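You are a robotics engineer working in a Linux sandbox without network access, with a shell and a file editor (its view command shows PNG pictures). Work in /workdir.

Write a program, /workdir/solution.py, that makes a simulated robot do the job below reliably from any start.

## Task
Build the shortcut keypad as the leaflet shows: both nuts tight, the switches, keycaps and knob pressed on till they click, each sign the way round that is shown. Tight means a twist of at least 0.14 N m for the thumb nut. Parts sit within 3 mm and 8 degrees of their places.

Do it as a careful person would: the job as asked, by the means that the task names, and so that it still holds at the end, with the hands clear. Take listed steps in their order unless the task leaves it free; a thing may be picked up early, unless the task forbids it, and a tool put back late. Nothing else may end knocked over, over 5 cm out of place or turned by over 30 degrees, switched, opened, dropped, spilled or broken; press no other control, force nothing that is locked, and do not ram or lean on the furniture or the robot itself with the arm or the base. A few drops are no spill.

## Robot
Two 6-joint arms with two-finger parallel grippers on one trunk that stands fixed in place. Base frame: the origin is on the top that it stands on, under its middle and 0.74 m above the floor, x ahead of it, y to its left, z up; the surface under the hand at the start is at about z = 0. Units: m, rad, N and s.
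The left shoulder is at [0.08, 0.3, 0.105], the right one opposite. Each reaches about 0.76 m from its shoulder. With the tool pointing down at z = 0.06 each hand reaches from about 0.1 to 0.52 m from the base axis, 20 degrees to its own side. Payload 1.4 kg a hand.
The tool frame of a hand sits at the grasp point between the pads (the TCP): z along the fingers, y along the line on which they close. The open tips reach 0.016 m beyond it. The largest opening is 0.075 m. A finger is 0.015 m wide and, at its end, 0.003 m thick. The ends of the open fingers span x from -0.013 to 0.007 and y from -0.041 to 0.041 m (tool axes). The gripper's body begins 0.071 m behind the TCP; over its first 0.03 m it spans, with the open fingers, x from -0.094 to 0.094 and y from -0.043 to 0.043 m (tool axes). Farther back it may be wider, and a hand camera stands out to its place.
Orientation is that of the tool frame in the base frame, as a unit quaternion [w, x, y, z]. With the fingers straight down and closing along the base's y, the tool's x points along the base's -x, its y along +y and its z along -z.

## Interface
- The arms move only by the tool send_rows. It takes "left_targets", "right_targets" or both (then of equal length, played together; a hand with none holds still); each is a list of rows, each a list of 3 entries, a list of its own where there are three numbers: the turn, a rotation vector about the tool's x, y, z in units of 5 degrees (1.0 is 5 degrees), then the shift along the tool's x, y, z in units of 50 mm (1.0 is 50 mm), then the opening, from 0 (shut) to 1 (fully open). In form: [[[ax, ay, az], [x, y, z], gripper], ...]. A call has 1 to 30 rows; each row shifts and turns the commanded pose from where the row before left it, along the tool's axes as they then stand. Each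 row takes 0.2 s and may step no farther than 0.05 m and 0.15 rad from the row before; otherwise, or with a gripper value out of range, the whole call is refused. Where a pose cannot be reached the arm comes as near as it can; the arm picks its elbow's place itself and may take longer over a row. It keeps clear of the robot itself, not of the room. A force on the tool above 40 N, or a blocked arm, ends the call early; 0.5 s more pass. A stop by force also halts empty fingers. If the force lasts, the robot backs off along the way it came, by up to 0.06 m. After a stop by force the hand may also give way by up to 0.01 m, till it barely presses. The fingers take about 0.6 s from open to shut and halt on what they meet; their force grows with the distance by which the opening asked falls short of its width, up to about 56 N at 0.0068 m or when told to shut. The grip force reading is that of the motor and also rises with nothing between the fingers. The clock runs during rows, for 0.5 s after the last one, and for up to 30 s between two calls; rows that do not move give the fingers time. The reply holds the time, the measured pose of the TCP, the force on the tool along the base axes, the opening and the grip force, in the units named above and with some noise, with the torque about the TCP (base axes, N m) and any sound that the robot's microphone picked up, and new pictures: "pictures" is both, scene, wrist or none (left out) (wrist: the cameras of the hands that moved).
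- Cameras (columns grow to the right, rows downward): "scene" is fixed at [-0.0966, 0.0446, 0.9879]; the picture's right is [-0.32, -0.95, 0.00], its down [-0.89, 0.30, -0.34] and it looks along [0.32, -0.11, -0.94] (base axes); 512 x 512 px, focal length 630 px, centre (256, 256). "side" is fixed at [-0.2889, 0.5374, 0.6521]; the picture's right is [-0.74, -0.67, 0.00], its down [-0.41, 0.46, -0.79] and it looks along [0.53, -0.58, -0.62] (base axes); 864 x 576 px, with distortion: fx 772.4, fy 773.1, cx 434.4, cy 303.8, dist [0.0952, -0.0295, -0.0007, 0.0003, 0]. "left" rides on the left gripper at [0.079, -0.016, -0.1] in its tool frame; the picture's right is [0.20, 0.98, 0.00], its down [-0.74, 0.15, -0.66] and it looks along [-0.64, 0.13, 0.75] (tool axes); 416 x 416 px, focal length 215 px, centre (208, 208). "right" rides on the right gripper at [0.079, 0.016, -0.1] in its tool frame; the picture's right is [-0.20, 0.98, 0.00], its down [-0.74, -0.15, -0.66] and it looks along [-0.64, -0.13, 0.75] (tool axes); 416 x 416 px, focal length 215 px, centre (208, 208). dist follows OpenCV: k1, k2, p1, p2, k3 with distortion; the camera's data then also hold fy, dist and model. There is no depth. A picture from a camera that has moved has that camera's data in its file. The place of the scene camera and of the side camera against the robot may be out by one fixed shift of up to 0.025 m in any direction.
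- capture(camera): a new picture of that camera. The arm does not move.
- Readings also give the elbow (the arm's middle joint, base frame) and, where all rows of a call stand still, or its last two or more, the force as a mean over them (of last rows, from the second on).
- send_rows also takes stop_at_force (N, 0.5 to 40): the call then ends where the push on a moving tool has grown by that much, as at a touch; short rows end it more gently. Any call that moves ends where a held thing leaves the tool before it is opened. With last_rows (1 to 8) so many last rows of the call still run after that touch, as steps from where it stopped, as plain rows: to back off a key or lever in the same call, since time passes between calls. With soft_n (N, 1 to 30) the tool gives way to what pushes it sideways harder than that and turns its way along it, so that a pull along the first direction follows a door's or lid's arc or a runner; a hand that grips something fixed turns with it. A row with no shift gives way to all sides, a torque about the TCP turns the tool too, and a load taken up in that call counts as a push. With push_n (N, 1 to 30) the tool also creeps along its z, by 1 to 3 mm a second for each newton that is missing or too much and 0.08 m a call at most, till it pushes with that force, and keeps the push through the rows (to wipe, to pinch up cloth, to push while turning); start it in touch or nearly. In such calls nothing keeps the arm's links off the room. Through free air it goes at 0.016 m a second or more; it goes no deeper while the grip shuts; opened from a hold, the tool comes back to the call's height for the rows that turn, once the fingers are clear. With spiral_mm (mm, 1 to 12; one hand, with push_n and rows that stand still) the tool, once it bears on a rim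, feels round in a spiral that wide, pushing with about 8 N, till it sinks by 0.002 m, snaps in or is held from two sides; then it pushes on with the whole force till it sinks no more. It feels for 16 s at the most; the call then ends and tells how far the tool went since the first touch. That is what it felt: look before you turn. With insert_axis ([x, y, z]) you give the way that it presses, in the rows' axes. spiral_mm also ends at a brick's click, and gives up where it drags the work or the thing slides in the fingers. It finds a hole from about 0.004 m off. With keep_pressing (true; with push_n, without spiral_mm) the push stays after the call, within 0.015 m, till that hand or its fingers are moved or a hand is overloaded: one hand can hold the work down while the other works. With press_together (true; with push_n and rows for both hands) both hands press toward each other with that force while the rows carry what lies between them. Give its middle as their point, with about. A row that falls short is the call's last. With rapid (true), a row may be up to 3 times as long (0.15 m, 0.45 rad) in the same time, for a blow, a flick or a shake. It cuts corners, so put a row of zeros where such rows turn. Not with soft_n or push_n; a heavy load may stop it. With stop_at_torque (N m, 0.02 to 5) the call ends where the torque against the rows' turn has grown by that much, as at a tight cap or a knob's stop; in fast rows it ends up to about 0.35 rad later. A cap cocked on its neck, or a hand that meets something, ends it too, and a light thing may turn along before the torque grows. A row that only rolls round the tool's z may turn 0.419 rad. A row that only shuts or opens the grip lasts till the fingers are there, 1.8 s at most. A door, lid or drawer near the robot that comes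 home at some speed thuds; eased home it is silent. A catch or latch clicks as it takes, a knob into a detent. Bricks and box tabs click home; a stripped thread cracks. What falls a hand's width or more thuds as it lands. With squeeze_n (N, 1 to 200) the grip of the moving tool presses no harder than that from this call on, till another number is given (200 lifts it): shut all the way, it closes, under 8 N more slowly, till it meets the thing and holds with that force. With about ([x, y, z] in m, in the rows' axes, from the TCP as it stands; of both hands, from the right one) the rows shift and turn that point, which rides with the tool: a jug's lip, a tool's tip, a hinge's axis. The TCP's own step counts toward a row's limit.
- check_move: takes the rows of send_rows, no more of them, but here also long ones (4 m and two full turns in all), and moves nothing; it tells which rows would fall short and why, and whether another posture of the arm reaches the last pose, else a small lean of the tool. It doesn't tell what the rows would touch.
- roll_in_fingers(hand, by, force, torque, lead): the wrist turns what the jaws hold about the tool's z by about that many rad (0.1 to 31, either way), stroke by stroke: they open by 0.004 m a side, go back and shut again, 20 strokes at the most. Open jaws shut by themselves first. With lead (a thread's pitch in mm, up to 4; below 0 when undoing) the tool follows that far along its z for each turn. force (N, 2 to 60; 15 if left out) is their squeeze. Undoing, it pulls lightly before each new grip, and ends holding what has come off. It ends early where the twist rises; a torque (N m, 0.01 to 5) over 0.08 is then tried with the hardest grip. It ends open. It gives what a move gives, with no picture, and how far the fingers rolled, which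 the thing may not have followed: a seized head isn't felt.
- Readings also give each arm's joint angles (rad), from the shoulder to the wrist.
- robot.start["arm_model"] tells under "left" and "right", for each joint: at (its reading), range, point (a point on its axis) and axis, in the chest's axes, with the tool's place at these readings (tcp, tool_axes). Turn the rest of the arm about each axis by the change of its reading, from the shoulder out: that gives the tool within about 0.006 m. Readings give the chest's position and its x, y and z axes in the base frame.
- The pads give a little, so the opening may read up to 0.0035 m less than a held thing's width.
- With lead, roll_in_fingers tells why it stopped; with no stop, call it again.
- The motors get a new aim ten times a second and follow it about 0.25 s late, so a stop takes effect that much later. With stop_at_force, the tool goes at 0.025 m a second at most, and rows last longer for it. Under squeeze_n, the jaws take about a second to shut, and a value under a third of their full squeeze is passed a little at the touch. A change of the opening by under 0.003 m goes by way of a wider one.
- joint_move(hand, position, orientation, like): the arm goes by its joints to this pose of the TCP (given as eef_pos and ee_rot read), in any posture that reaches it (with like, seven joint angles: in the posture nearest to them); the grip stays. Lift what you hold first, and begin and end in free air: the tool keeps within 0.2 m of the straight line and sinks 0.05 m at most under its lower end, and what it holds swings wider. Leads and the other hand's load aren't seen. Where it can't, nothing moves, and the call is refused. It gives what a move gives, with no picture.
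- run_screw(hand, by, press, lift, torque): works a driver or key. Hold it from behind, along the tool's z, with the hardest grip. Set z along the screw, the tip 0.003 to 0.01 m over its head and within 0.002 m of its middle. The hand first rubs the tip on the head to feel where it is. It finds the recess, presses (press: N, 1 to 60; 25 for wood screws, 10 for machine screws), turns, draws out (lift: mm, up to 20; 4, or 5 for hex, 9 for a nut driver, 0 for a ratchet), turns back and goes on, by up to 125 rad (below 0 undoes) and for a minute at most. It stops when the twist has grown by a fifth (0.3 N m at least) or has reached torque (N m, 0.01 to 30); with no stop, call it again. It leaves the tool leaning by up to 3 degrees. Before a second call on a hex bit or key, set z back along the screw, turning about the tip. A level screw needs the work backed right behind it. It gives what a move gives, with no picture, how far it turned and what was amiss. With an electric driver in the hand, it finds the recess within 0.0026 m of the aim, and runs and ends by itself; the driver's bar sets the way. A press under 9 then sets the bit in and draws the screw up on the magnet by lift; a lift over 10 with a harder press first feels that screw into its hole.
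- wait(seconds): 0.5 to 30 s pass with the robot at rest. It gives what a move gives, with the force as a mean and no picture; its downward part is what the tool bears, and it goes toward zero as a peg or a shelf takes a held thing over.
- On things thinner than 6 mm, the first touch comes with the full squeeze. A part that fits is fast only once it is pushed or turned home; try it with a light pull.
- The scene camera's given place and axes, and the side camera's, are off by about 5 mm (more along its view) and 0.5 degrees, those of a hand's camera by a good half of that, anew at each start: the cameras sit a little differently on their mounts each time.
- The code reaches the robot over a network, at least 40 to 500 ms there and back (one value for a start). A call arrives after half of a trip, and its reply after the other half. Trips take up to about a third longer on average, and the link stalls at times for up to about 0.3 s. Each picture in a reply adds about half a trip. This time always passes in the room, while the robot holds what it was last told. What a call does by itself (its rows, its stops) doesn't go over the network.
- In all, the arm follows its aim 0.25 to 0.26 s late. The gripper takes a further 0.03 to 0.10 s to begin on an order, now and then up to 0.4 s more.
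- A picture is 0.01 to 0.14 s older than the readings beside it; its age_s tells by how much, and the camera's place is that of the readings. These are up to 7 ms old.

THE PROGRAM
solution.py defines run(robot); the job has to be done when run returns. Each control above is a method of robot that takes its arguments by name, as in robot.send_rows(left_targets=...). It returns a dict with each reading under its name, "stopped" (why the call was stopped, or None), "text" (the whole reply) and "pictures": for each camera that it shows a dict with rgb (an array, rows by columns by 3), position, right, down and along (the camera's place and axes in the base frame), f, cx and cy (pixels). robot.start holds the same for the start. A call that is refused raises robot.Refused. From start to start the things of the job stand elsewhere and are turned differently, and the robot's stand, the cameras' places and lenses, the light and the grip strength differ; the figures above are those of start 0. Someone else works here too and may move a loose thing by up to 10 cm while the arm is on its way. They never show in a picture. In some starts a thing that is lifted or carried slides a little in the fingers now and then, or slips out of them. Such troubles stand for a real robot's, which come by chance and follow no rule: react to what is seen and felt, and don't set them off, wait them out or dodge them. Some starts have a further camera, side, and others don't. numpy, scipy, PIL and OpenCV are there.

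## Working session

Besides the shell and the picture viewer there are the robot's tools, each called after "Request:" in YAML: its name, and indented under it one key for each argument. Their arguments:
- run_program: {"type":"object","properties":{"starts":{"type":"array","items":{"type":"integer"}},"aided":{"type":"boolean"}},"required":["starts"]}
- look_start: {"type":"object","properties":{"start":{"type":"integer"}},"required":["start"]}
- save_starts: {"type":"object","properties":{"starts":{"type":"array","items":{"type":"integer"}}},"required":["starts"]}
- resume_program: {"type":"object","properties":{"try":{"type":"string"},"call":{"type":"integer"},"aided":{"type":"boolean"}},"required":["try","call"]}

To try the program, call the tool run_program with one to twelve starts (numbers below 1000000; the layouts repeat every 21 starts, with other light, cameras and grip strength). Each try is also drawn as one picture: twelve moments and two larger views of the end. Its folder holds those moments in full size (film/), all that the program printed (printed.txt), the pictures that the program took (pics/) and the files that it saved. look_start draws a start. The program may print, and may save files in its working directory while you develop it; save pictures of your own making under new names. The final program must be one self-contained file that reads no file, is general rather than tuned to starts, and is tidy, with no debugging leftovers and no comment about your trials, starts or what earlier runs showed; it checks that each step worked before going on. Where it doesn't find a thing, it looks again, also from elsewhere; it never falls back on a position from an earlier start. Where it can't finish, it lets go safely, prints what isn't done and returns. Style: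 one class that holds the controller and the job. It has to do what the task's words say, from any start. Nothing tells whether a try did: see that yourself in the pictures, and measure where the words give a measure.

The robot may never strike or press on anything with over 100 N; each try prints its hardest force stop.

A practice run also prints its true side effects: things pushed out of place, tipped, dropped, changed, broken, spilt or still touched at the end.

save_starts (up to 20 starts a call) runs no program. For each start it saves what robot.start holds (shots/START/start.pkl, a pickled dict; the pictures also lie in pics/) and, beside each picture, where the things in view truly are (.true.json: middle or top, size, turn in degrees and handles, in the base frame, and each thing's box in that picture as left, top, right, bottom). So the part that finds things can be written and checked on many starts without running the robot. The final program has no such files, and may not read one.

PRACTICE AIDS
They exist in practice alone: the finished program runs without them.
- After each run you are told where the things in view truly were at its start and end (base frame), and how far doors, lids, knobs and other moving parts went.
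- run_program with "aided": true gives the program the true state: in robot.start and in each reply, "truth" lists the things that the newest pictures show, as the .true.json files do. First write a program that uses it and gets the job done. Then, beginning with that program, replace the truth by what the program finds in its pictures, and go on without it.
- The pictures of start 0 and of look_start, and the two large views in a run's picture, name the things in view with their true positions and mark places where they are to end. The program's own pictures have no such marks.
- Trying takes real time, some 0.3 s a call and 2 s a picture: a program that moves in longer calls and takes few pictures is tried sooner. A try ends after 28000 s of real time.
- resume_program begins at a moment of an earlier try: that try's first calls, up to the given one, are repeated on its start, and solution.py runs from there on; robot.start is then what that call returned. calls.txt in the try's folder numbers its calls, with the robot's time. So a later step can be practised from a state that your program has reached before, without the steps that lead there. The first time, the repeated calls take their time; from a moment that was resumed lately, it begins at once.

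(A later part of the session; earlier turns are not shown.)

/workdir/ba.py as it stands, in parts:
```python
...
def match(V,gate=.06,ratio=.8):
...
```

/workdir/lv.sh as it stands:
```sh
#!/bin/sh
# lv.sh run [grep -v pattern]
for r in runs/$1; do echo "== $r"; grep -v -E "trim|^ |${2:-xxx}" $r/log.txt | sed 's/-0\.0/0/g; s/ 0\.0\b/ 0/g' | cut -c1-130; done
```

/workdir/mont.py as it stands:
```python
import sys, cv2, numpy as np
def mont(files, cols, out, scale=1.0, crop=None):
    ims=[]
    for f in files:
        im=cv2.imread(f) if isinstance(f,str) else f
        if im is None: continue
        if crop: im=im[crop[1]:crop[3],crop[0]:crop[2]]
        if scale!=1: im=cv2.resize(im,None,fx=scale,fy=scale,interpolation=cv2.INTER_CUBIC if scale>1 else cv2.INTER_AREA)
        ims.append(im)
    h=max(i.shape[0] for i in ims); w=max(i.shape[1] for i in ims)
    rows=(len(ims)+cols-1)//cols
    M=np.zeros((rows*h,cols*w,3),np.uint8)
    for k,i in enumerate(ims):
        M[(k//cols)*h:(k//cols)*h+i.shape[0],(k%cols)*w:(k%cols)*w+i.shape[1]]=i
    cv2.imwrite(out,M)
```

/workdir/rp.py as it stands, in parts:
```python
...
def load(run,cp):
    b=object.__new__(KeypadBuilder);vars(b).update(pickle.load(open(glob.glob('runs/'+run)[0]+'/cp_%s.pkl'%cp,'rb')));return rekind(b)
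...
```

```bash
cd /workdir; for s in 76 83 85; do ./lv.sh "053_start$s" 'keypad|confirm|stroke|bear|aligned|descend' | cut -c1-150 | head -70; done
```

```text
== runs/053_start76
30 79s checkpoint board
32 79s plan board right True 3.8 1.00 2 [149.4 23.4]
36 120s studs [0 -0.3 -0.4 0 0.6 0.1] -2.1 #1
36 120s studs [-0.1 0 0 0 0 0.1] #2
44 135s before 0.46 [-0.1 -0.4 -0.1 -0.5 0.1 0] #4
45 137s gap 11.2 [-0.5 -0.5 -1.3] | z10-28 t0
48 146s load 0.52 [1.0 0.1 0.7 -0.8 0.7 -0.2] #5 | z50-71 t2
53 153s sunk [-0.3 0.2 -10.3 0.6 1.2 0.2] | z25-48 t2
57 158s eased [0.1 0.5 -0.2 0.5 0.1 0.2] [] | z18-37 t1
59 161s left [] | z18-36 t0
67 173s press_on [0.4 -0.6 -0.7] [-2.6, 1.3, 6.5] []
69 175s off []
78 193s press_on [2.4 2.7 -0.5] [-2.8, 0.4, 2.0] []
80 196s off []
80 196s checkpoint plate
84 201s plan plate right True 1.8 0.00 2 [149.9 24.4]
87 210s studs [0.0 0.2 0 -0.4 0 0] -2.2 #9
87 210s studs [0 0.3 0.2 0 0 0.1] #10
96 221s before 0.68 [-0.4 -0.2 0.3 1.2 -0.2 -0.1] #12
97 222s gap 47.5 [-0.7 -1.0 -1.2] | z10-14 t0
100 227s load 0.56 [0.0 0.4 0.1 -1.7 0.2 -0.3] #13 | z53-59 t1
107 236s sunk [-0.7 -0.1 -7.9 -0.1 1.2 0.3] | z22-39 t4
110 241s eased [0.4 0.1 0.3 0 0.1 0.1] [] | z20-26 t2
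112 243s left [] | z21-25 t0
118 252s press_on [0.7 -2.8 -0.5] [-2.1, 0.3, 5.1] []
120 254s off []
129 272s press_on [2.0 2.6 -0.6] [-2.6, -0.2, 5.2] []
131 275s off []
131 275s checkpoint first nut
133 275s plan first nut left True 0.55 0.00 2 [151.3 -68.8]
159 313s before 0.29 [0.3 0.8 0 0 0 0.2] #18
160 315s gap 20.9 [-1.4 1.0 -2.2] | z0-14 t2
163 320s load 0.22 [-0.1 0.1 2.1 -0.1 -0.2 0] #19 | z52-66 t2
167 326s sunk [-1.2 -0.1 -5.0 0.6 0.5 -0.2] | z30-43 t0
169 328s eased [-1.6 -0.1 2.9 0.5 0.5 -0.1] [] | z30-43 t0
171 331s left [] | z30-43 t0
172 331s window left 35 6.4
248 485s draw [0.0 21.0 15.0 11.0 -1.0 14.0 22.0 26.0 38.0] 19.7
250 488s checkpoint second nut
310 578s plan second nut right False 7.5 2.5 2 [340.0 100.0]
319 595s before 0.32 [0.3 1.3 0.1 0 0 0.1] #24
320 596s gap 24.8 [0.8 -0.2 0.1] | z25-38 t0
320 596s MISHAP the fingers missed the second nut [] | z25-38 t0 [147.0 -73.0]
336 625s plan second nut right True 6.8 0.00 2 [152.4 118.1]
359 671s before 0.27 [1.2 3.2 0.1 0 0 0.2] #27
360 673s gap 24.9 [2.4 -2.3 -0.1] | z25-38 t0
360 673s MISHAP the fingers missed the second nut [] | z25-38 t0 [147.0 -73.0]
376 701s plan second nut right True 6.2 0.00 2 [154.4 119.0]
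396 743s before 0.25 [0.6 1.5 0 0 0 -0.3] #30
397 745s gap 24.7 [1.6 0 -0.7] | z25-38 t0
397 745s MISHAP the fingers missed the second nut [] | z25-38 t0 [147.0 -73.0]
413 773s plan second nut right True 5.2 0.00 2 [154.1 119.2]
431 813s before 0.25 [-2.1 2.0 0 0 0 -0.2] #33
432 815s gap 23.5 [-0.6 -2.9 -1.0] | z25-38 t0
432 815s MISHAP the fingers missed the second nut [] | z25-38 t0 [147.0 -73.0]
447 841s plan second nut right True 1.2 0.00 2 [154.0 119.4]
469 886s before 0.29 [-0.8 1.3 0.1 0 0 0.8] #36
470 888s gap 23.6 [-0.9 -1.3 1.3] | z25-38 t0
470 888s MISHAP the fingers missed the second nut [] | z25-38 t0 [147.0 -73.0]
486 916s plan second nut right True 7.4 0.00 2 [153.5 119.2]
508 963s before 0.26 [2.4 2.7 0 0 0 0.3] #39
509 964s gap 24.6 [4.0 -1.2 -0.2] | z25-38 t0
509 964s MISHAP the fingers missed the second nut [] | z25-38 t0 [147.0 -73.0]
525 992s plan second nut right True 1.8 0.00 2 [155.0 119.0]
549 1040s before 0.27 [1.5 0.8 0 0 0 0.6] #42
550 1042s gap 23.5 [2.4 0.3 0] | z25-38 t0
550 1042s MISHAP the fingers missed the second nut [] | z25-38 t0 [147.0 -73.0]
566 1070s plan second nut right True 6.7 0.00 2 [154.3 119.2]
587 1112s before 0.28 [1.1 2.2 0.1 0 0 0.7] #45
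== runs/053_start83
30 72s checkpoint board
32 72s plan board right True 1.5 1.00 2 [241.5 -76.9]
35 108s studs [0.4 -0.4 0.1 -0.6 0.8 0.5] -0.31 #1
35 108s studs [-0.2 0.1 0.1 0 0 0] #2
43 116s before 0.49 [0.6 0.1 0.1 -0.5 -0.2 -0.1] #4
44 118s gap 10.9 [-1.2 0.7 -1.5] | z10-28 t0
47 121s load 0.49 [-0.1 -0.1 0.7 -0.8 0.4 -0.5] #5 | z49-73 t2
53 127s sunk [0.1 0.2 -0.3 -0.3 -0.4 0] | z36-55 t1
55 129s load 0.50 [0.0 0 -0.3 0.3 0 0] #6 | z38-58 t1
58 133s sunk [0.1 0.5 -0.5 -0.3 -0.7 -0.2] | z36-55 t1
60 134s load 0.50 [-0.1 0 0 0 -0.2 -0.1] #7 | z40-59 t1
70 144s sunk [0.1 0.1 0.1 -0.3 -0.4 -0.2] | z37-55 t1
72 146s load 0.50 [0.2 0.1 -0.3 0.2 0.3 0.2] #8 | z39-59 t0
79 153s sunk [-0.5 -0.1 -0.3 0 -0.5 0.2] | z37-55 t1
81 155s load 0.51 [0.2 0 0 0 -0.5 0.2] #9 | z37-57 t1
87 161s sunk [0.1 0.4 0.1 -0.2 -0.3 -0.1] | z36-56 t1
89 163s load 0.51 [0.1 0 -0.4 0.4 -0.1 0.1] #10 | z39-59 t1
99 173s sunk [-0.9 -1.0 -4.6 -0.3 -0.6 0] | z31-56 t2
103 177s eased [-0.1 -2.2 4.8 0 -0.3 0.1] [] | z17-57 t6
105 179s left [] | z17-56 t6
112 192s press_on [4.5 0.7 -0.4] [2.1, 0.4, 7.1] []
114 194s off []
123 204s off []
123 204s MISHAP the board does not sit in its place [] | z17-56 t6 [238.0 -78.0]
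137 219s plan board right True 8.4 1.00 2 [236.4 -87.1]
140 234s studs [-0.4 0.8 0 0.3 -0.3 0.1] 14.6 #15
140 234s studs [0.2 0.2 0 0 0 0] #16
158 250s before 0.45 [0.2 0.3 0.9 -5.1 0.3 -0.1] #18
159 251s gap 11.1 [-2.2 1.8 -3.6] | z17-57 t6
162 254s load 0.40 [-1.2 -0.6 0.4 -0.9 6.2 -1.2] #19 | z62-95 t6
166 260s sunk [1.1 -1.4 -9.7 -1.5 -1.4 0.1] | z43-66 t3
170 264s eased [-1.6 2.2 3.2 0.1 -0.1 0] [] | z37-56 t1
172 266s left [] | z13-63 t37
181 280s off []
181 280s MISHAP the board does not sit in its place [] | z13-58 t8 [227.0 -76.0]
195 296s plan board right True 1.4 1.00 2 [233.1 -76.7]
198 311s studs [-0.6 0.6 -1.5 1.2 0.1 -0.4] -0.14 #23
198 311s studs [0.2 -0.2 0.2 0 0.1 -0.1] #24
208 320s before 0.25 [1.0 -2.6 -0.6 1.5 1.3 0.6] #26
209 322s gap 4.6 [-0.1 0.4 -1.2] | z13-40 t7
209 322s MISHAP the fingers missed the board [] | z13-40 t7 [227.0 -77.0]
223 341s plan board right True 1.5 1.00 2 [241.2 -77.8]
226 355s studs [0.4 -0.3 -0.2 -0.2 1.0 0.6] -0.24 #28
226 355s studs [-0.1 -0.1 0 0 0 -0.1] #29
237 365s before 0.45 [0.1 0 0.6 -0.7 0 -0.1] #31
238 367s gap 10.9 [-0.4 0 0.4] | z13-40 t7
241 370s load 0.47 [0.7 -0.1 0.3 0.2 1.0 0.2] #32 | z53-76 t3
247 377s sunk [-0.1 0.3 0.1 0.8 -0.1 -0.1] | z35-56 t2
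249 379s load 0.49 [-0.2 0.2 -0.9 0.9 -0.1 -0.1] #33 | z39-60 t1
255 385s sunk [-0.3 -0.2 0.6 0.5 -0.1 0.2] | z36-57 t2
257 387s load 0.49 [0 0 -0.2 0.2 -0.2 0] #34 | z41-60 t1
267 397s sunk [0.2 1.4 0.3 0.2 -0.3 -0.1] | z37-56 t1
269 398s load 0.49 [0.1 0.1 -0.3 0.3 -0.1 0.1] #35 | z40-60 t1
276 406s sunk [-0.5 0.5 0.4 0.5 -0.1 0.1] | z36-56 t2
278 407s load 0.49 [-0.2 0 -0.5 0.5 0.1 -0.2] #36 | z41-61 t2
283 413s sunk [-0.5 0.4 0.1 0.3 -0.5 0.1] | z36-56 t2
285 415s load 0.50 [0 0 0.1 -0.1 0.2 0] #37 | z40-60 t1
298 428s sunk [0 0 -6.8 -0.8 -0.8 -0.3] | z30-50 t1
302 432s eased [0.1 -0.6 2.0 0.2 0.1 -0.1] [] | z17-41 t2
304 435s left [] | z18-36 t0
311 445s press_on [-1.8 2.6 -0.2] [2.5, 1.7, 5.7] []
313 447s off []
319 455s press_on [-0.7 3.1 -0.4] [1.6, -0.3, 7.4] []
321 457s off []
321 457s checkpoint plate
323 457s plan plate right True 3.1 0.00 2 [239.8 -78.5]
326 462s studs [0.1 0.1 0 0 0 0] 0.05 #41
326 462s studs [0.1 0.1 0.1 0 0 0] #42
334 470s before 0.66 [-1.1 -0.7 0.8 0.2 -0.4 -0.3] #44
== runs/053_start85
30 73s checkpoint board
32 73s plan board right True 3.3 0.00 2 [120.5 -75.1]
35 111s studs [0.1 -0.1 -0.6 -0.1 -0.1 0] -1.5 #1
35 111s studs [-0.7 0.1 0 0 0 0] #2
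44 125s before 0.35 [0.7 -0.3 0.4 -0.2 0.1 0.3] #4
45 127s gap 11.0 [-1.3 0.9 -0.7] | z10-28 t0
48 135s load 0.44 [1.2 -0.4 -0.4 -1.9 -0.7 -0.2] #5 | z49-73 t2
60 147s sunk [-0.3 0.3 -6.0 0.3 0.5 -0.1] | z28-51 t1
64 151s eased [-0.6 0.5 -0.3 0.2 0.1 0] [] | z18-37 t2
66 154s left [] | z18-36 t0
74 162s press_on [0.5 -1.7 -0.4] [-2.1, 0.6, 4.9] []
76 164s off []
82 172s press_on [0.4 -1.7 -0.4] [-3.0, 1.0, 6.3] []
84 174s off []
84 174s checkpoint plate
86 174s plan plate right True 3.8 0.00 2 [122.4 -74.6]
89 180s studs [-0.2 0 0 0.1 0.1 0] -1.4 #9
89 180s studs [-0.2 0 0 0 0 0] #10
99 191s before 0.74 [-0.2 0.1 -0.5 0.3 0 -0.1] #12
100 193s gap 47.4 [0 -1.2 -0.6] | z10-14 t0
103 198s load 0.63 [-0.4 0 -0.2 -0.5 0.1 -0.1] #13 | z54-59 t0
107 203s sunk [-1.0 -0.3 -4.9 -0.1 1.0 -0.1] | z31-38 t1
110 206s eased [-0.4 -0.5 -0.1 0.1 -0.1 -0.1] [] | z21-25 t0
112 209s left [] | z21-25 t0
121 218s press_on [0.2 -3.0 -0.4] [-3.2, -0.3, 6.4] []
123 220s off []
132 230s press_on [-0.6 -2.0 -0.6] [-4.1, 0.5, 6.0] []
134 232s off []
134 232s checkpoint first nut
172 239s plan first nut left False 10.2 1.0 36 [280.0 -80.0]
183 261s before 0.37 [-0.9 0.2 -0.1 0 0 0] #17
184 262s gap 20.3 [2.2 1.2 0.7] | z0-13 t0
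195 280s plan first nut right True 2.6 0.00 2 [124.8 -170.0]
213 303s before 0.36 [-0.1 -0.3 -0.1 0 0 -0.3] #20
214 304s gap 20.8 [1.4 0.5 -0.8] | z0-13 t0
217 309s load 0.34 [-0.4 0.1 -0.9 0 -0.3 0] #21 | z48-61 t0
222 315s sunk [-0.2 -0.7 -5.8 -0.6 -0.3 1.1] | z31-45 t1
224 317s eased [0.0 -0.8 0.1 -0.5 -0.1 0.5] [] | z30-43 t0
226 319s left [] | z30-43 t0
249 319s window right 21 10.9
266 349s short ["row 5 (row 5: the arm would meet the robot's body; short by 0 m and 0.105 rad)"]
267 351s short ["row 1 (row 1: the arm would meet the robot's body; short by 0.005 m and 0.017 rad)"]
270 356s short ["row 5 (row 5: the arm would meet the robot's body; short by 0 m and 0.105 rad)"]
271 358s short ["row 1 (row 1: the arm would meet the robot's body; short by 0.005 m and 0.017 rad)"]
274 363s short ["row 5 (row 5: the arm would meet the robot's body; short by 0 m and 0.105 rad)"]
278 370s short ["row 5 (row 5: the arm would meet the robot's body; short by 0 m and 0.122 rad)"]
282 377s short ["row 5 (row 5: the arm would meet the robot's body; short by 0 m and 0.122 rad)"]
283 378s short ["row 1 (row 1: the arm would meet the robot's body; short by 0.005 m and 0.017 rad)"]
286 384s short ["row 5 (row 5: the arm would meet the robot's body; short by 0 m and 0.105 rad)"]
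287 386s short ["row 1 (row 1: the arm would meet the robot's body; short by 0.004 m and 0.017 rad)"]
290 392s short ["row 5 (row 5: the arm would meet the robot's body; short by 0 m and 0.105 rad)"]
291 393s short ["row 1 (row 1: the arm would meet the robot's body; short by 0.004 m and 0.017 rad)"]
294 400s short ["row 5 (row 5: the arm would meet the robot's body; short by 0 m and 0.105 rad)"]
295 401s short ["row 1 (row 1: the arm would meet the robot's body; short by 0.005 m and 0.017 rad)"]
298 406s short ["row 5 (row 5: the arm would meet the robot's body; short by 0 m and 0.105 rad)"]
302 413s short ["row 5 (row 5: the arm would meet the robot's body; short by 0 m and 0.122 rad)"]
303 414s short ["row 1 (row 1: the arm would meet the robot's body; short by 0.004 m and 0.017 rad)"]
306 421s short ["row 5 (row 5: the arm would meet the robot's body; short by 0 m and 0.122 rad)"]
310 428s short ["row 5 (row 5: the arm would meet the robot's body; short by 0 m and 0.105 rad)"]
311 429s short ["row 1 (row 1: the arm would meet the robot's body; short by 0.004 m and 0.017 rad)"]
314 435s short ["row 5 (row 5: the arm would meet the robot's body; short by 0 m and 0.122 rad)"]
318 443s short ["row 5 (row 5: the arm would meet the robot's body; short by 0 m and 0.14 rad)"]
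322 450s short ["row 5 (row 5: the arm would meet the robot's body; short by 0 m and 0.122 rad)"]
323 452s short ["row 1 (row 1: the arm would meet the robot's body; short by 0.004 m and 0.017 rad)"]
326 458s short ["row 5 (row 5: the arm would meet the robot's body; short by 0 m and 0.14 rad)"]
327 459s short ["row 1 (row 1: the arm would meet the robot's body; short by 0.003 m and 0.017 rad)"]
330 464s short ["row 5 (row 5: the arm would meet the robot's body; short by 0 m and 0.122 rad)"]
334 472s short ["row 5 (row 5: the arm would meet the robot's body; short by 0 m and 0.122 rad)"]
338 479s short ["row 5 (row 5: the arm would meet the robot's body; short by 0 m and 0.122 rad)"]
```

```bash
cd /workdir; cat vf.py; for s in 76 83 85; do echo $s; grep -E "second nut|gap|before|confirm" runs/053_start$s/log.txt | grep -A14 "checkpoint second" | cut -c1-140; done; ls runs/053_start76
```

```text
# vf.py run idxs cols zoom [half] : overlays of logged fits
from dv import *
from mont import mont
b=object.__new__(KeypadBuilder)
def ov(f,z=2,half=None,dots=True):
    name,call,v,sh,P=f[:5];px,seen=b.visible(v,sh,P);im=v.image
    if half: c=px.mean(0).round();o=c-half;im=cv2.getRectSubPix(im,(2*half+1,2*half+1),tuple(map(float,c)))
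    else: o=np.zeros(2);im=im[:300]
    im=cv2.resize(im,None,fx=z,fy=z,interpolation=cv2.INTER_LANCZOS4);im=(255*(im/255.)**.8).astype(np.uint8)
    if dots:
      for u in px[seen]: cv2.circle(im,tuple(((u-o+.5)*z).astype(int).tolist()),1,(255,0,255),-1)
    cv2.putText(im,'%s %d'%(name,call),(3,14),0,.5,(255,255,0),1);return im[...,::-1]
def fits(run): return pickle.load(open(glob.glob('runs/'+run)[0]+'/fits.pkl','rb'))
if __name__=='__main__':
    ims=[]
    for item in sys.argv[1].split('+'):
        run,idx=item.split(':');F=fits(run);ims+=[ov(F[i],float(sys.argv[3]),int(sys.argv[4]) if len(sys.argv)>4 else None) for i in map(int,idx.split(','))]
    mont(ims,int(sys.argv[2]),'view/a.png')
76
250 488s checkpoint second nut
310 578s plan second nut right False 7.5 2.5 2 [340.0 100.0]
312 587s confirm second nut 0.31 [0.7 0.9 0.1] #23
319 595s before 0.32 [0.3 1.3 0.1 -0.0 -0.0 0.1] #24
320 596s gap 24.8 [0.8 -0.2 0.1] | z25-38 t0
320 596s MISHAP the fingers missed the second nut [] | z25-38 t0 [147.0 -73.0]
336 625s plan second nut right True 6.8 0.00 2 [152.4 118.1]
350 661s confirm second nut 0.33 [-2.2 1.2 0.2] #26
359 671s before 0.27 [1.2 3.2 0.1 0.0 0.0 0.2] #27
360 673s gap 24.9 [2.4 -2.3 -0.1] | z25-38 t0
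360 673s MISHAP the fingers missed the second nut [] | z25-38 t0 [147.0 -73.0]
376 701s plan second nut right True 6.2 0.00 2 [154.4 119.0]
387 733s confirm second nut 0.33 [0.3 0.4 -0.1] #29
396 743s before 0.25 [0.6 1.5 0.0 -0.0 -0.0 -0.3] #30
397 745s gap 24.7 [1.6 0.0 -0.7] | z25-38 t0
83
494 698s checkpoint second nut
496 698s plan second nut left False 5.6 1.0 2 [300.0 80.0]
498 704s confirm second nut 0.14 [-1.0 0.3 0.0] #55
568 801s plan second nut right False 36.1 4.0 2 [300.0 80.0]
570 810s confirm second nut 0.34 [-0.9 5.2 0.0] #56
580 819s before 0.29 [-1.0 0.7 0.0 0.0 0.0 -0.5] #57
581 821s gap 23.6 [-2.5 -3.7 3.2] | z25-38 t0
581 821s MISHAP the fingers missed the second nut [] | z25-38 t0 [245.0 19.0]
597 846s plan second nut right False 33.9 4.0 2 [300.0 80.0]
599 852s confirm second nut 0.31 [-1.7 5.5 0.1] #58
608 861s before 0.30 [-0.1 -2.1 0.0 -0.0 -0.0 -0.1] #59
609 862s gap 23.9 [0.2 0.5 1.7] | z25-38 t0
609 862s MISHAP the fingers missed the second nut [] | z25-38 t0 [245.0 19.0]
625 888s plan second nut right False 32.4 4.0 2 [300.0 80.0]
627 895s confirm second nut 0.31 [1.5 0.5 0.1] #60
85
376 538s checkpoint second nut
438 625s plan second nut right True 24.1 0.00 2 [121.9 19.2]
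448 648s confirm second nut 0.23 [0.8 -1.7 0.3] #26
457 658s before 0.27 [0.9 0.4 -0.0 0.0 0.0 -0.2] #27
458 659s gap 24.7 [-0.2 -0.2 -1.2] | z25-38 t0
458 659s MISHAP the fingers missed the second nut [] | z25-38 t0 [115.0 -166.0]
473 680s plan second nut right True 28.6 0.00 2 [120.6 20.2]
486 711s confirm second nut 0.34 [-3.9 1.3 0.0] #29
502 726s before 0.24 [1.0 3.4 0.0 0.0 0.0 0.4] #30
503 728s gap 24.7 [2.6 -0.5 -2.5] | z25-38 t0
503 728s MISHAP the fingers missed the second nut [] | z25-38 t0 [115.0 -166.0]
519 754s plan second nut right True 24.1 0.00 2 [120.9 20.0]
530 777s confirm second nut 0.27 [1.3 -2.0 0.4] #32
535 782s MISHAP the fingers do not come down beside the second nut [] | z25-38 t0 [115.0 -166.0]
550 803s plan second nut right True 24.1 0.00 2 [120.3 20.4]
calls.txt
cp_board.pkl
cp_first_nut.pkl
cp_plate.pkl
cp_second_nut.pkl
film
film.png
fits.pkl
log.pkl
log.txt
pics
printed.txt
solution.py
state.pkl
```

```bash
cd /workdir; python vf.py '053_start76:23,24+053_start83:55,56,57+053_start85:26' 3 1.4
```

```text
(no output)
```

View /workdir/view/a.png

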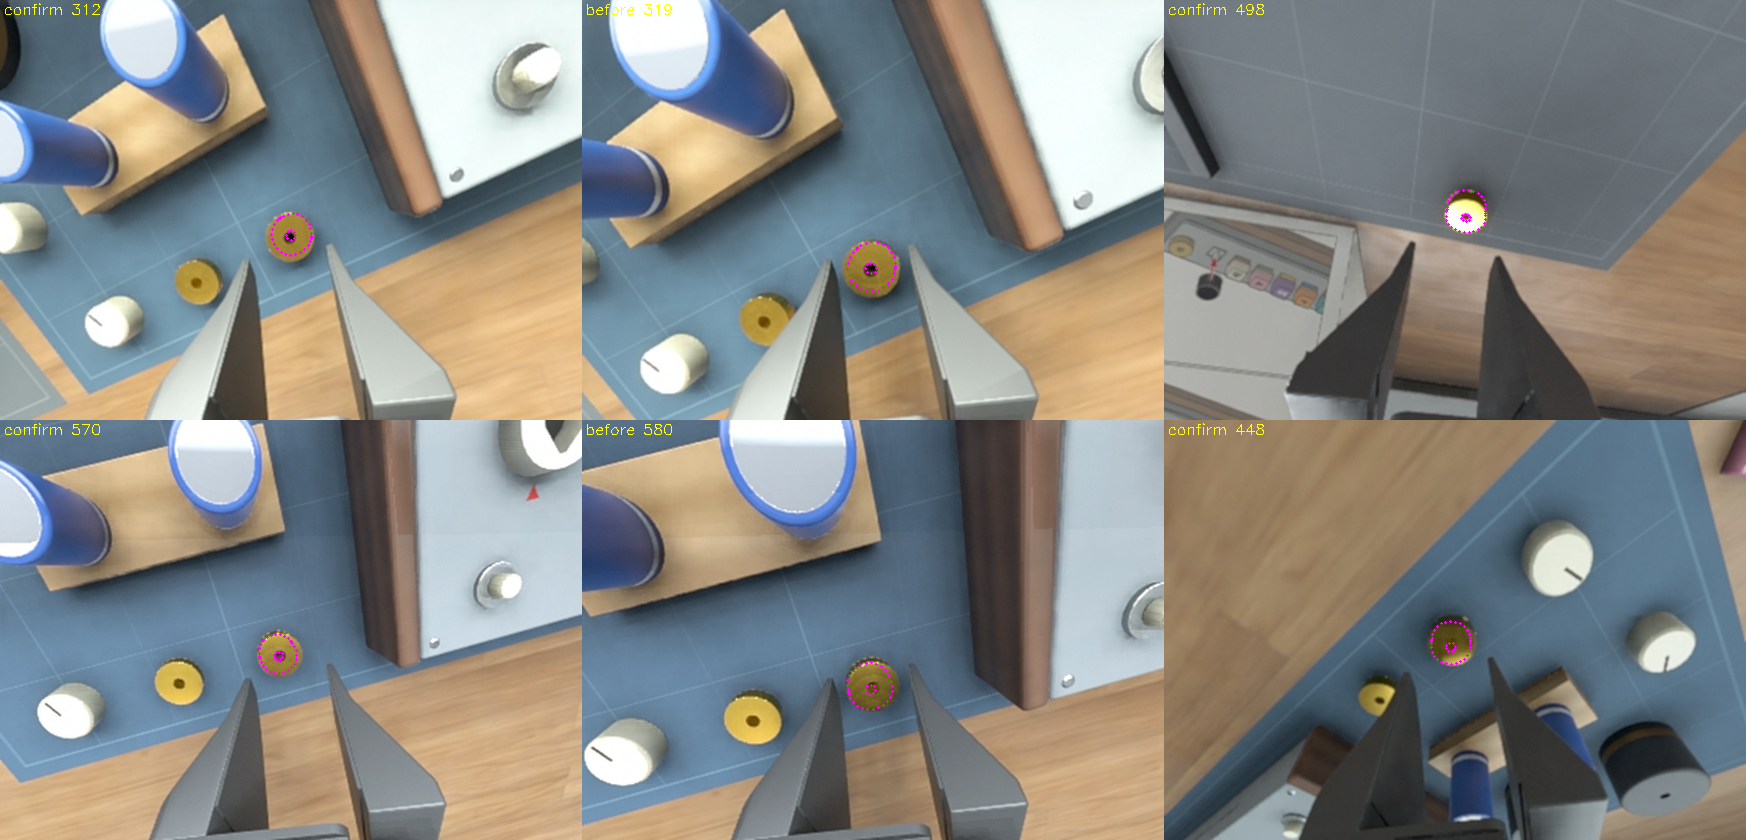

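```bash
cd /workdir; cat > sm.py <<'E'
# sm.py 'run*' : calls per step, mishaps, sounds
import sys,glob,re
for r in sorted(glob.glob('runs/'+sys.argv[1])):
    try: L=open(r+'/log.txt').read().split('\n')
    except: continue
    out=[];last=None
    rows=[l for l in L if re.match(r'\d+ \d+s ',l)]
    cps=[(i,int(l.split()[0]),' '.join(l.split()[3:])) for i,l in enumerate(rows) if l.split()[2]=='checkpoint']+[(len(rows),int(rows[-1].split()[0]),'end')]
    for (i,c,n),(j,d,_) in zip(cps,cps[1:]):
        seg=rows[i:j];cnt=lambda k:sum(l.split()[2]==k for l in seg)
        n=n.split()[0][:4]+('' if len(n.split())<2 else n.split()[1][0])
        s='%s:%d'%(n,d-c)
        if cnt('aligned')>1: s+='h%d'%cnt('aligned')
        if cnt('plan')>1: s+='p%d'%cnt('plan')
        if cnt('MISHAP'): s+='M%d'%cnt('MISHAP')
        if any('pop' in l for l in seg): s+='POP'
        if d-c: out.append(s)
    print(r[5:],' '.join(out),'|',rows[-1].split()[0],'DONE' if 'DONE' in rows[-1] else ([l for l in L if l and not re.match(r'\d+ \d+s | ',l)] or [''])[-1][:70])
E
python sm.py '053*'
```

```text
053_start76 boar:50 plat:51 firsn:119 secon:412p10M10 | 662 kp.Stuck: the second nut could not be fitted
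053_start77 boar:56 plat:55 firsn:103 secon:117 reds:34POP blues:31POP yells:34POP grees:31POP brows:42POP fastr:199POP tealk:48p2 orank:110p3M2 purpk:55p3 pinkk:38 creak:17 | 1000 
053_start78 boar:80h3 plat:51 firsn:110 secon:149p2 reds:33POP blues:46POP yells:37POP grees:97p3M1POP brows:40POP fastr:291POP tealk:35p2 | 999 
053_start79 boar:177h8p2 plat:52 firsn:123h2 secon:119 reds:43POP blues:31POP yells:38POP grees:46POP brows:39POP fastr:299POP | 997 
053_start80 boar:73h2 plat:338p10M9 | 441 kp.Stuck: the plate could not be fitted
053_start81 boar:86h4 plat:58 firsn:109 secon:163p2 reds:50POP blues:55p2POP yells:42POP grees:49h2POP brows:57h2POP fastr:295POP | 994 Traceback (most recent call last):
  File "/workdir/sm.py", line 8, in <module>
    cps=[(i,int(l.split()[0]),' '.join(l.split()[3:])) for i,l in enumerate(rows) if l.split()[2]=='checkpoint']+[(len(rows),int(rows[-1].split()[0]),'end')]
                                                                                                                                 ~~~~^^^^
IndexError: list index out of range
```

```bash
cd /workdir; sed -i 's/^    cps=/    if not rows: continue\n    cps=/' sm.py; python sm.py '053_start8[2-9]'; python sm.py '053_start9*'; for s in 77; do sed -n '/checkpoint red/,$p' runs/053_start$s/log.txt | grep -v -E "trim|keypad|confirm|stroke|aligned|descend|before|bear|load|gap|plan" | cut -c1-130 | head -90; done
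```

```text
053_start83 boar:291h13p4M3 plat:47 firsn:126 secon:316p10M9 | 810 kp.Stuck: the second nut could not be fitted
053_start84 boar:550h46p5M5 | 580 kp.Stuck: the board is nowhere to be seen
053_start85 boar:54 plat:50 firsn:242p2 secon:397p10M10 | 773 kp.Stuck: the second nut could not be fitted
053_start88 boar:59 plat:49 firsn:111 secon:121h2 reds:36POP blues:49POP yells:36POP grees:35POP brows:34POP fastr:339POP tealk:67p3POP orank:19M1POP | 985 
053_start95 boar:102h10M1 | 132 Refused: row 1 steps farther than a row can; nothing moved
361 627s checkpoint red switch
393 671s eased [0.3 0.1 0.0 0.5 0.3 0.1] ['snap'] | z20-36 t1
395 674s left ['snap', 'pop'] | z21-37 t0
395 674s checkpoint blue switch
424 710s eased [-0.7 0.2 -0.2 0.3 -0.1 0.3] ['snap'] | z20-36 t0
426 713s left ['snap', 'pop'] | z21-37 t1
426 713s checkpoint yellow switch
458 754s eased [-0.2 1.6 2.9 0.5 0.0 0.1] ['snap'] | z20-36 t0
460 756s left ['snap', 'pop'] | z21-37 t1
460 756s checkpoint green switch
489 799s eased [-0.1 -0.0 0.1 -0.3 0.0 -0.0] ['snap'] | z20-36 t2
491 801s left ['snap', 'pop'] | z21-37 t1
491 801s checkpoint brown switch
531 850s eased [-0.7 -1.3 0.2 -0.4 0.7 -0.0] ['snap'] | z20-36 t0
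533 853s left ['snap', 'pop'] | z21-37 t0
533 853s checkpoint fast red switch
541 862s press_on [1.3 -0.6 -1.6] [0.5, 0.2, 15.3] ['snap']
543 864s off ['snap', 'pop']
554 876s press_on [1.0 -0.5 -1.6] [-0.1, -0.2, 14.3] ['snap', 'pop', 'snap']
556 878s off ['snap', 'pop', 'snap', 'pop']
565 889s press_on [-0.6 -1.6 -1.7] [0.8, -0.6, 15.6] ['snap', 'pop', 'snap', 'pop', 'snap']
567 891s off ['snap', 'pop', 'snap', 'pop', 'snap', 'pop']
576 901s press_on [-0.6 -1.1 -1.7] [1.1, -1.0, 16.6] ['snap', 'pop', 'snap', 'pop', 'snap', 'pop', 'snap']
578 903s off ['snap', 'pop', 'snap', 'pop', 'snap', 'pop', 'snap', 'pop']
586 913s press_on [0.7 -1.2 -2.0] [0.0, 0.3, 13.6] ['snap', 'pop', 'snap', 'pop', 'snap', 'pop', 'snap', 'pop', 'snap']
588 915s off ['snap', 'pop', 'snap', 'pop', 'snap', 'pop', 'snap', 'pop', 'snap', 'pop']
589 915s window left 35 8.1
605 939s window right 35 7.3
634 984s press_on [1.3 -0.8 -1.6] [0.5, -0.4, 15.0] ['snap']
636 986s off ['snap']
645 996s press_on [-1.0 -0.6 -1.8] [1.1, -0.5, 16.8] ['snap', 'snap']
647 998s off ['snap', 'snap']
656 1009s press_on [-0.6 -1.3 -1.5] [1.0, -1.1, 15.4] ['snap', 'snap', 'snap']
658 1011s off ['snap', 'snap', 'snap']
667 1021s press_on [-0.8 -1.1 -1.8] [0.7, -1.2, 14.6] ['snap', 'snap', 'snap', 'snap']
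669 1023s off ['snap', 'snap', 'snap', 'snap']
677 1032s press_on [-0.4 -0.5 -1.6] [1.1, 0.3, 14.0] ['snap', 'snap', 'snap', 'snap', 'snap']
679 1034s off ['snap', 'snap', 'snap', 'snap', 'snap']
680 1034s window left 35 8.1
701 1064s draw [0.0 13.0 12.0 18.0 34.0 28.0] 19.8
706 1071s window right 35 7.3
730 1105s draw [0.0 18.0 23.0 31.0 20.0 13.0 7.0 6.0 24.0 33.0 45.0] 19.5
732 1107s checkpoint teal keycap
776 1170s sunk [-0.5 0.3 -3.6 -1.0 0.6 -0.4] | z32-43 t1
778 1172s eased [-0.2 0.0 0.7 -0.8 0.4 -0.2] ['snap'] | z32-43 t1
780 1175s left ['snap'] | z32-43 t0
780 1175s checkpoint orange keycap
795 1191s short ["row 7 (row 7: the arm would meet the robot's body; short by 0.003 m and 0.0 rad)"]
804 1212s MISHAP the fingers missed the orange keycap ['snap'] | z0-11 t0 [93.0 -115.0]
846 1285s MISHAP the fingers missed the orange keycap ['snap'] | z0-11 t0 [93.0 -115.0]
886 1349s sunk [0.4 0.2 -4.5 -0.8 0.2 0.4] | z31-43 t2
888 1351s eased [0.7 -0.4 -0.4 -0.9 0.2 0.4] ['snap'] | z31-43 t2
890 1354s left ['snap'] | z32-43 t0
890 1354s checkpoint purple keycap
941 1421s sunk [-0.2 -0.2 -4.0 -0.1 0.8 0.1] | z32-43 t1
943 1423s eased [-0.2 -0.3 0.3 0.0 0.4 0.1] ['snap'] | z32-43 t1
945 1425s left ['snap'] | z32-43 t0
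945 1425s checkpoint pink keycap
979 1475s sunk [-0.4 -0.3 -5.0 -0.3 -0.4 -0.1] | z32-43 t0
981 1477s eased [-0.5 -0.2 -0.4 -0.2 -0.3 -0.2] ['snap'] | z32-43 t0
983 1480s left ['snap'] | z32-43 t0
983 1480s checkpoint cream keycap
```

```bash
cd /workdir; for s in 78 79 81 88; do echo == $s; grep -E "press_on|draw" runs/053_start$s/log.txt | head -6 | cut -c1-130;  sed -n '/checkpoint fast red/,$p' runs/053_start$s/log.txt | grep -E "off|draw|window|MISHAP|checkpoint" | cut -c1-60 | tr '\n' ';'; echo; done
```

```text
== 78
98 203s press_on [-0.5 -2.5 -0.2] [2.7, -0.4, 5.2] []
108 222s press_on [-1.6 2.5 -0.2] [1.8, 0.4, 5.1] []
150 272s press_on [-1.0 2.3 -0.3] [2.9, 0.3, 6.8] []
159 284s press_on [0.3 0.8 -0.5] [3.0, 0.2, 4.6] []
269 476s draw [0.0 13.0 20.0 19.0 33.0 27.0] 20.4
418 727s draw [0.0 14.0 19.0 22.0 19.0 3.0 4.0 29.0 30.0 40.0] 19.5
673 1074s checkpoint fast red switch;682 1085s off ['snap', 'pop'];691 1096s off ['snap', 'pop', 'snap'];700 1106s off ['snap', 'pop', 'snap', 'snap', 'pop'];708 1116s off ['snap', 'pop', 'snap', 'snap', 'pop', 'snap',;718 1128s off ['snap', 'pop', 'snap', 'snap', 'pop', 'snap',;719 1128s window right 35 7.3;736 1150s window right 35 6.2;758 1184s off ['pop', 'snap'];767 1195s off ['pop', 'snap', 'snap'];778 1207s off ['pop', 'snap', 'snap', 'snap'];787 1218s off ['pop', 'snap', 'snap', 'snap', 'snap'];795 1227s off ['pop', 'snap', 'snap', 'snap', 'snap', 'snap';796 1227s window right 35 7.3;814 1255s draw [0.0 10.0 17.0 19.0 34.0 31.0] 20.3;817 1257s window right 35 6.2;837 1287s draw [0.0 13.0 13.0 28.0 31.0 36.0] 21.0;840 1290s window right 35 7.3;855 1312s window right 35 6.2;876 1345s off [];887 1358s off [];896 1368s off [];908 1382s off [];916 1391s off [];917 1391s window right 35 7.3;938 1422s draw [0.0 14.0 19.0 18.0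 23.0 34.0 32.0] 20.5;941 1424s window right 35 6.2;962 1456s draw [0.0 8.0 17.0 20.0 29.0 34.0] 20.9;964 1459s checkpoint teal keycap;
== 79
190 273s press_on [-3.0 -3.4 0.1] [2.1, -0.9, 5.9] []
205 296s press_on [0.5 3.4 -0.2] [3.8, 0.9, 3.0] []
246 348s press_on [-1.2 -3.9 -0.3] [2.0, -0.5, 4.0] []
257 366s press_on [-0.9 4.6 -0.3] [2.0, 1.0, 5.2] []
380 554s draw [0.0 12.0 15.0 27.0 30.0 26.0 35.0] 19.8
499 746s draw [0.0 -1.0 9.0 5.0 10.0 14.0 13.0 21.0 30.0 45.0] 20.0
698 986s checkpoint fast red switch;708 996s off ['snap'];716 1005s off ['snap', 'snap', 'pop'];724 1014s off ['snap', 'snap', 'pop', 'snap', 'pop'];732 1023s off ['snap', 'snap', 'pop', 'snap', 'pop', 'snap',;742 1034s off ['snap', 'snap', 'pop', 'snap', 'pop', 'snap',;743 1034s window left 35 8.1;759 1057s window right 35 7.3;785 1092s off ['pop'];795 1103s off ['pop', 'snap'];805 1115s off ['pop', 'snap', 'snap'];813 1124s off ['pop', 'snap', 'snap', 'snap'];822 1134s off ['pop', 'snap', 'snap', 'snap', 'snap'];825 1139s window left 35 9.1;846 1168s draw [0.0 13.0 13.0 8.0 8.0 27.0 27.0 40.0] 19.4;851 1174s window right 35 7.3;875 1208s draw [0.0 20.0 16.0 17.0 24.0 15.0 1.0 24.0 30.0 4;880 1214s window left 35 9.1;897 1237s window right 35 7.3;921 1270s off [];929 1279s off [];939 1290s off [];948 1301s off [];957 1311s off [];960 1316s window left 35 9.1;984 1348s draw [0.0 17.0 15.0 5.0 15.0 21.0 25.0 28.0 30.0 4;989 1355s window right 35 7.3;
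== 81
103 178s press_on [0.1 -3.1 -0.4] [1.4, 0.7, 5.6] []
114 196s press_on [-0.2 3.5 -0.2] [3.4, -0.2, 2.9] []
161 249s press_on [0.0 -2.1 0.0] [3.6, 0.4, 3.9] []
172 267s press_on [0.2 3.0 -0.7] [3.6, 2.4, 5.7] []
281 434s draw [0.0 11.0 14.0 29.0 23.0 31.0 28.0 17.0 1.0 20.0 30.0 44.0] 19.7
444 647s draw [0.0 7.0 13.0 11.0 13.0 20.0 33.0 32.0] 19.7
699 945s checkpoint fast red switch;707 954s off ['snap', 'pop'];717 963s off ['snap', 'pop', 'snap', 'pop'];726 972s off ['snap', 'pop', 'snap', 'pop', 'snap'];738 985s off ['snap', 'pop', 'snap', 'pop', 'snap', 'snap', ;748 995s off ['snap', 'pop', 'snap', 'pop', 'snap', 'snap', ;749 995s window left 35 8.1;767 1017s window right 35 7.3;794 1056s off ['pop', 'snap'];806 1067s off ['pop', 'snap', 'snap'];817 1078s off ['pop', 'snap', 'snap', 'snap'];827 1088s off ['pop', 'snap', 'snap', 'snap', 'snap'];839 1102s off ['pop', 'snap', 'snap', 'snap', 'snap', 'snap';840 1102s window left 35 8.1;859 1126s draw [0.0 11.0 13.0 25.0 26.0 35.0] 20.0;864 1132s window right 35 7.3;887 1162s draw [0.0 11.0 16.0 3.0 24.0 20.0 27.0 36.0] 19.4;892 1169s window left 35 9.1;910 1191s window right 35 7.3;933 1222s off [];943 1233s off [];954 1244s off [];965 1255s off [];974 1265s off [];977 1270s window left 35 9.1;
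== 88
78 164s press_on [0.4 -1.9 -0.6] [1.5, 3.1, 6.4] []
87 176s press_on [-0.7 -2.7 -0.6] [-0.2, 3.6, 3.6] []
128 226s press_on [1.3 -3.1 -0.8] [0.3, 2.6, 6.0] []
136 235s press_on [-1.0 -1.8 -0.5] [1.7, 3.5, 7.4] []
247 422s draw [0.0 10.0 17.0 21.0 26.0 33.0 37.0] 20.0
368 622s draw [0.0 11.0 16.0 21.0 17.0 11.0 5.0 21.0 29.0 37.0] 19.6
560 852s checkpoint fast red switch;571 864s off ['snap', 'pop'];584 877s off ['snap', 'pop', 'snap', 'pop'];594 888s off ['snap', 'pop', 'snap', 'pop', 'snap', 'pop'];604 898s off ['snap', 'pop', 'snap', 'pop', 'snap', 'pop', ';615 910s off ['snap', 'pop', 'snap', 'pop', 'snap', 'pop', ';616 910s window right 35 8.4;634 933s window right 35 6.2;657 968s off ['pop', 'snap'];667 979s off ['pop', 'snap', 'snap'];678 990s off ['pop', 'snap', 'snap', 'snap'];689 1001s off ['pop', 'snap', 'snap', 'snap', 'snap'];700 1013s off ['pop', 'snap', 'snap', 'snap', 'snap', 'snap';701 1013s window right 35 8.4;726 1046s draw [0.0 11.0 16.0 10.0 3.0 11.0 33.0 34.0] 19.6;729 1049s window right 35 6.2;754 1084s draw [0.0 10.0 18.0 25.0 23.0 18.0 4.0 29.0 37.0] ;757 1086s window right 35 8.4;771 1105s window right 35 6.2;796 1142s off [];807 1154s off [];819 1166s off [];830 1178s off [];842 1190s off [];843 1190s window right 35 8.4;869 1226s draw [0.0 13.0 12.0 8.0 4.0 13.0 23.0 25.0 28.0 30;872 1229s window right 35 6.2;897 1264s draw [0.0 16.0 19.0 31.0 15.0 12.0 10.0 19.0 39.0 ;899 1266s checkpoint teal keycap;966 1339s checkpoint orange keycap;985 1361s MISHAP the orange keycap slipped out of the finger;
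```

```bash
cd /workdir; cat hs.py; ls runs | grep -E "^04[3-9]|^05[0-2]" | tr '\n' ' '; for r in runs/043_start*; do echo "== $r"; python - <<E
import pickle
L=pickle.load(open('$r/log.pkl','rb'))
print(' '.join('%d:%s'%(i,x['heard']) for i,(n,k,x) in enumerate(L) if x.get('heard')))
E
grep -E "draw|checkpoint" $r/log.txt | cut -c1-90 | awk '{printf "%s; ", $0}' | sed 's/checkpoint //g' | cut -c1-700; echo; done
```

```text
import pickle,glob,sys,re
for run in sorted(glob.glob('runs/'+sys.argv[1])):
  L=pickle.load(open(run+'/log.pkl','rb'));last={};out=[]
  cps={int(l.split()[0]):l.split(None,3)[3].strip() for l in open(run+'/log.txt') if 'checkpoint' in l}
  for i,(n,k,r) in enumerate(L):
    if r.get('heard'): out.append('%d %r'%(i,r['heard']))
    for t in r.get('truth') or []:
        if 'key' in t['name'] and 'base' not in t['name'] and .02<t['centre'][2]<.0395:
            v=(t['foot_top_z'],t['tilt'])
            if last.get(t['name'])!=v: out.append('%d %s%s %d-%d t%d'%(i,t['name'][:3],t['name'][-3:],v[0][0]*1e3,v[0][1]*1e3,v[1]));last[t['name']]=v
    if i in cps: out.append('\n  ['+cps[i]+']')
  print(run,'; '.join(out))
043_start64 043_start65 043_start66 043_start67 043_start68 043_start74 044_start68 045_start68 046_start68 047_start68 048_start68 049_start68 050_start68 051_start68 052_start68 == runs/043_start64
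864:snap 866:pop 893:snap 896:pop 1117:snap 1118:pop 1205:snap 1215:pop 1270:snap 1303:snap 1332:snap 1361:snap 1395:snap 1424:snap
30 80s board; 64 164s plate; 99 209s first nut; 600 848s draw [0.0 -1.0 2.0 10.0 12.0 16.0 23.0 24.0 39.0] 19.8; 602 851s second nut; 806 1178s draw [0.0 10.0 21.0 22.0 28.0 40.0] 20.8; 808 1181s red switch; 867 1254s blue switch; 897 1299s yellow switch; 1120 1573s green switch; 1171 1642s brown switch; 1216 1700s teal keycap; 1276 1782s orange keycap; 1307 1825s purple keycap; 1336 1862s pink keycap; 1364 1900s cream keycap; 1398 1948s knob; 

== runs/043_start65
512:snap 714:snap 716:pop 717:snap 952:snap 1030:snap 1105:snap 1184:snap 1255:snap 1317:snap
30 74s board; 64 141s plate; 97 179s first nut; 200 352s draw [0.0 12.0 15.0 29.0 36.0] 20.5; 202 355s second nut; 373 599s draw [0.0 16.0 18.0 23.0 24.0 31.0 19.0 9.0 7.0 12.0 32.0 49.0] 19.8; 375 602s red switch; 445 680s blue switch; 516 772s yellow switch; 602 861s green switch; 659 927s brown switch; 718 1002s teal keycap; 912 1210s orange keycap; 955 1261s purple keycap; 1108 1435s pink keycap; 1188 1535s cream keycap; 1259 1619s knob; 

== runs/043_start66

30 69s board; 74 156s plate; 

== runs/043_start67

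30 69s board; 353 425s plate; 388 466s first nut; 485 620s draw [0.0 14.0 21.0 14.0 37.0 33.0] 20.6; 487 623s second nut; 

== runs/043_start68
394:snap 397:pop 565:snap 610:snap 611:pop, snap 660:snap 668:snap 670:pop
30 76s board; 72 159s plate; 99 191s first nut; 217 380s draw [0.0 18.0 26.0 28.0 30.0 30.0 33.0] 20.8; 219 383s second nut; 312 538s draw [0.0 15.0 16.0 32.0 29.0] 20.7; 314 541s red switch; 361 596s blue switch; 398 638s yellow switch; 429 676s green switch; 463 717s brown switch; 509 774s teal keycap; 569 856s orange keycap; 614 910s purple keycap; 671 988s pink keycap; 

== runs/043_start74

30 81s board; 75 166s plate; 
```

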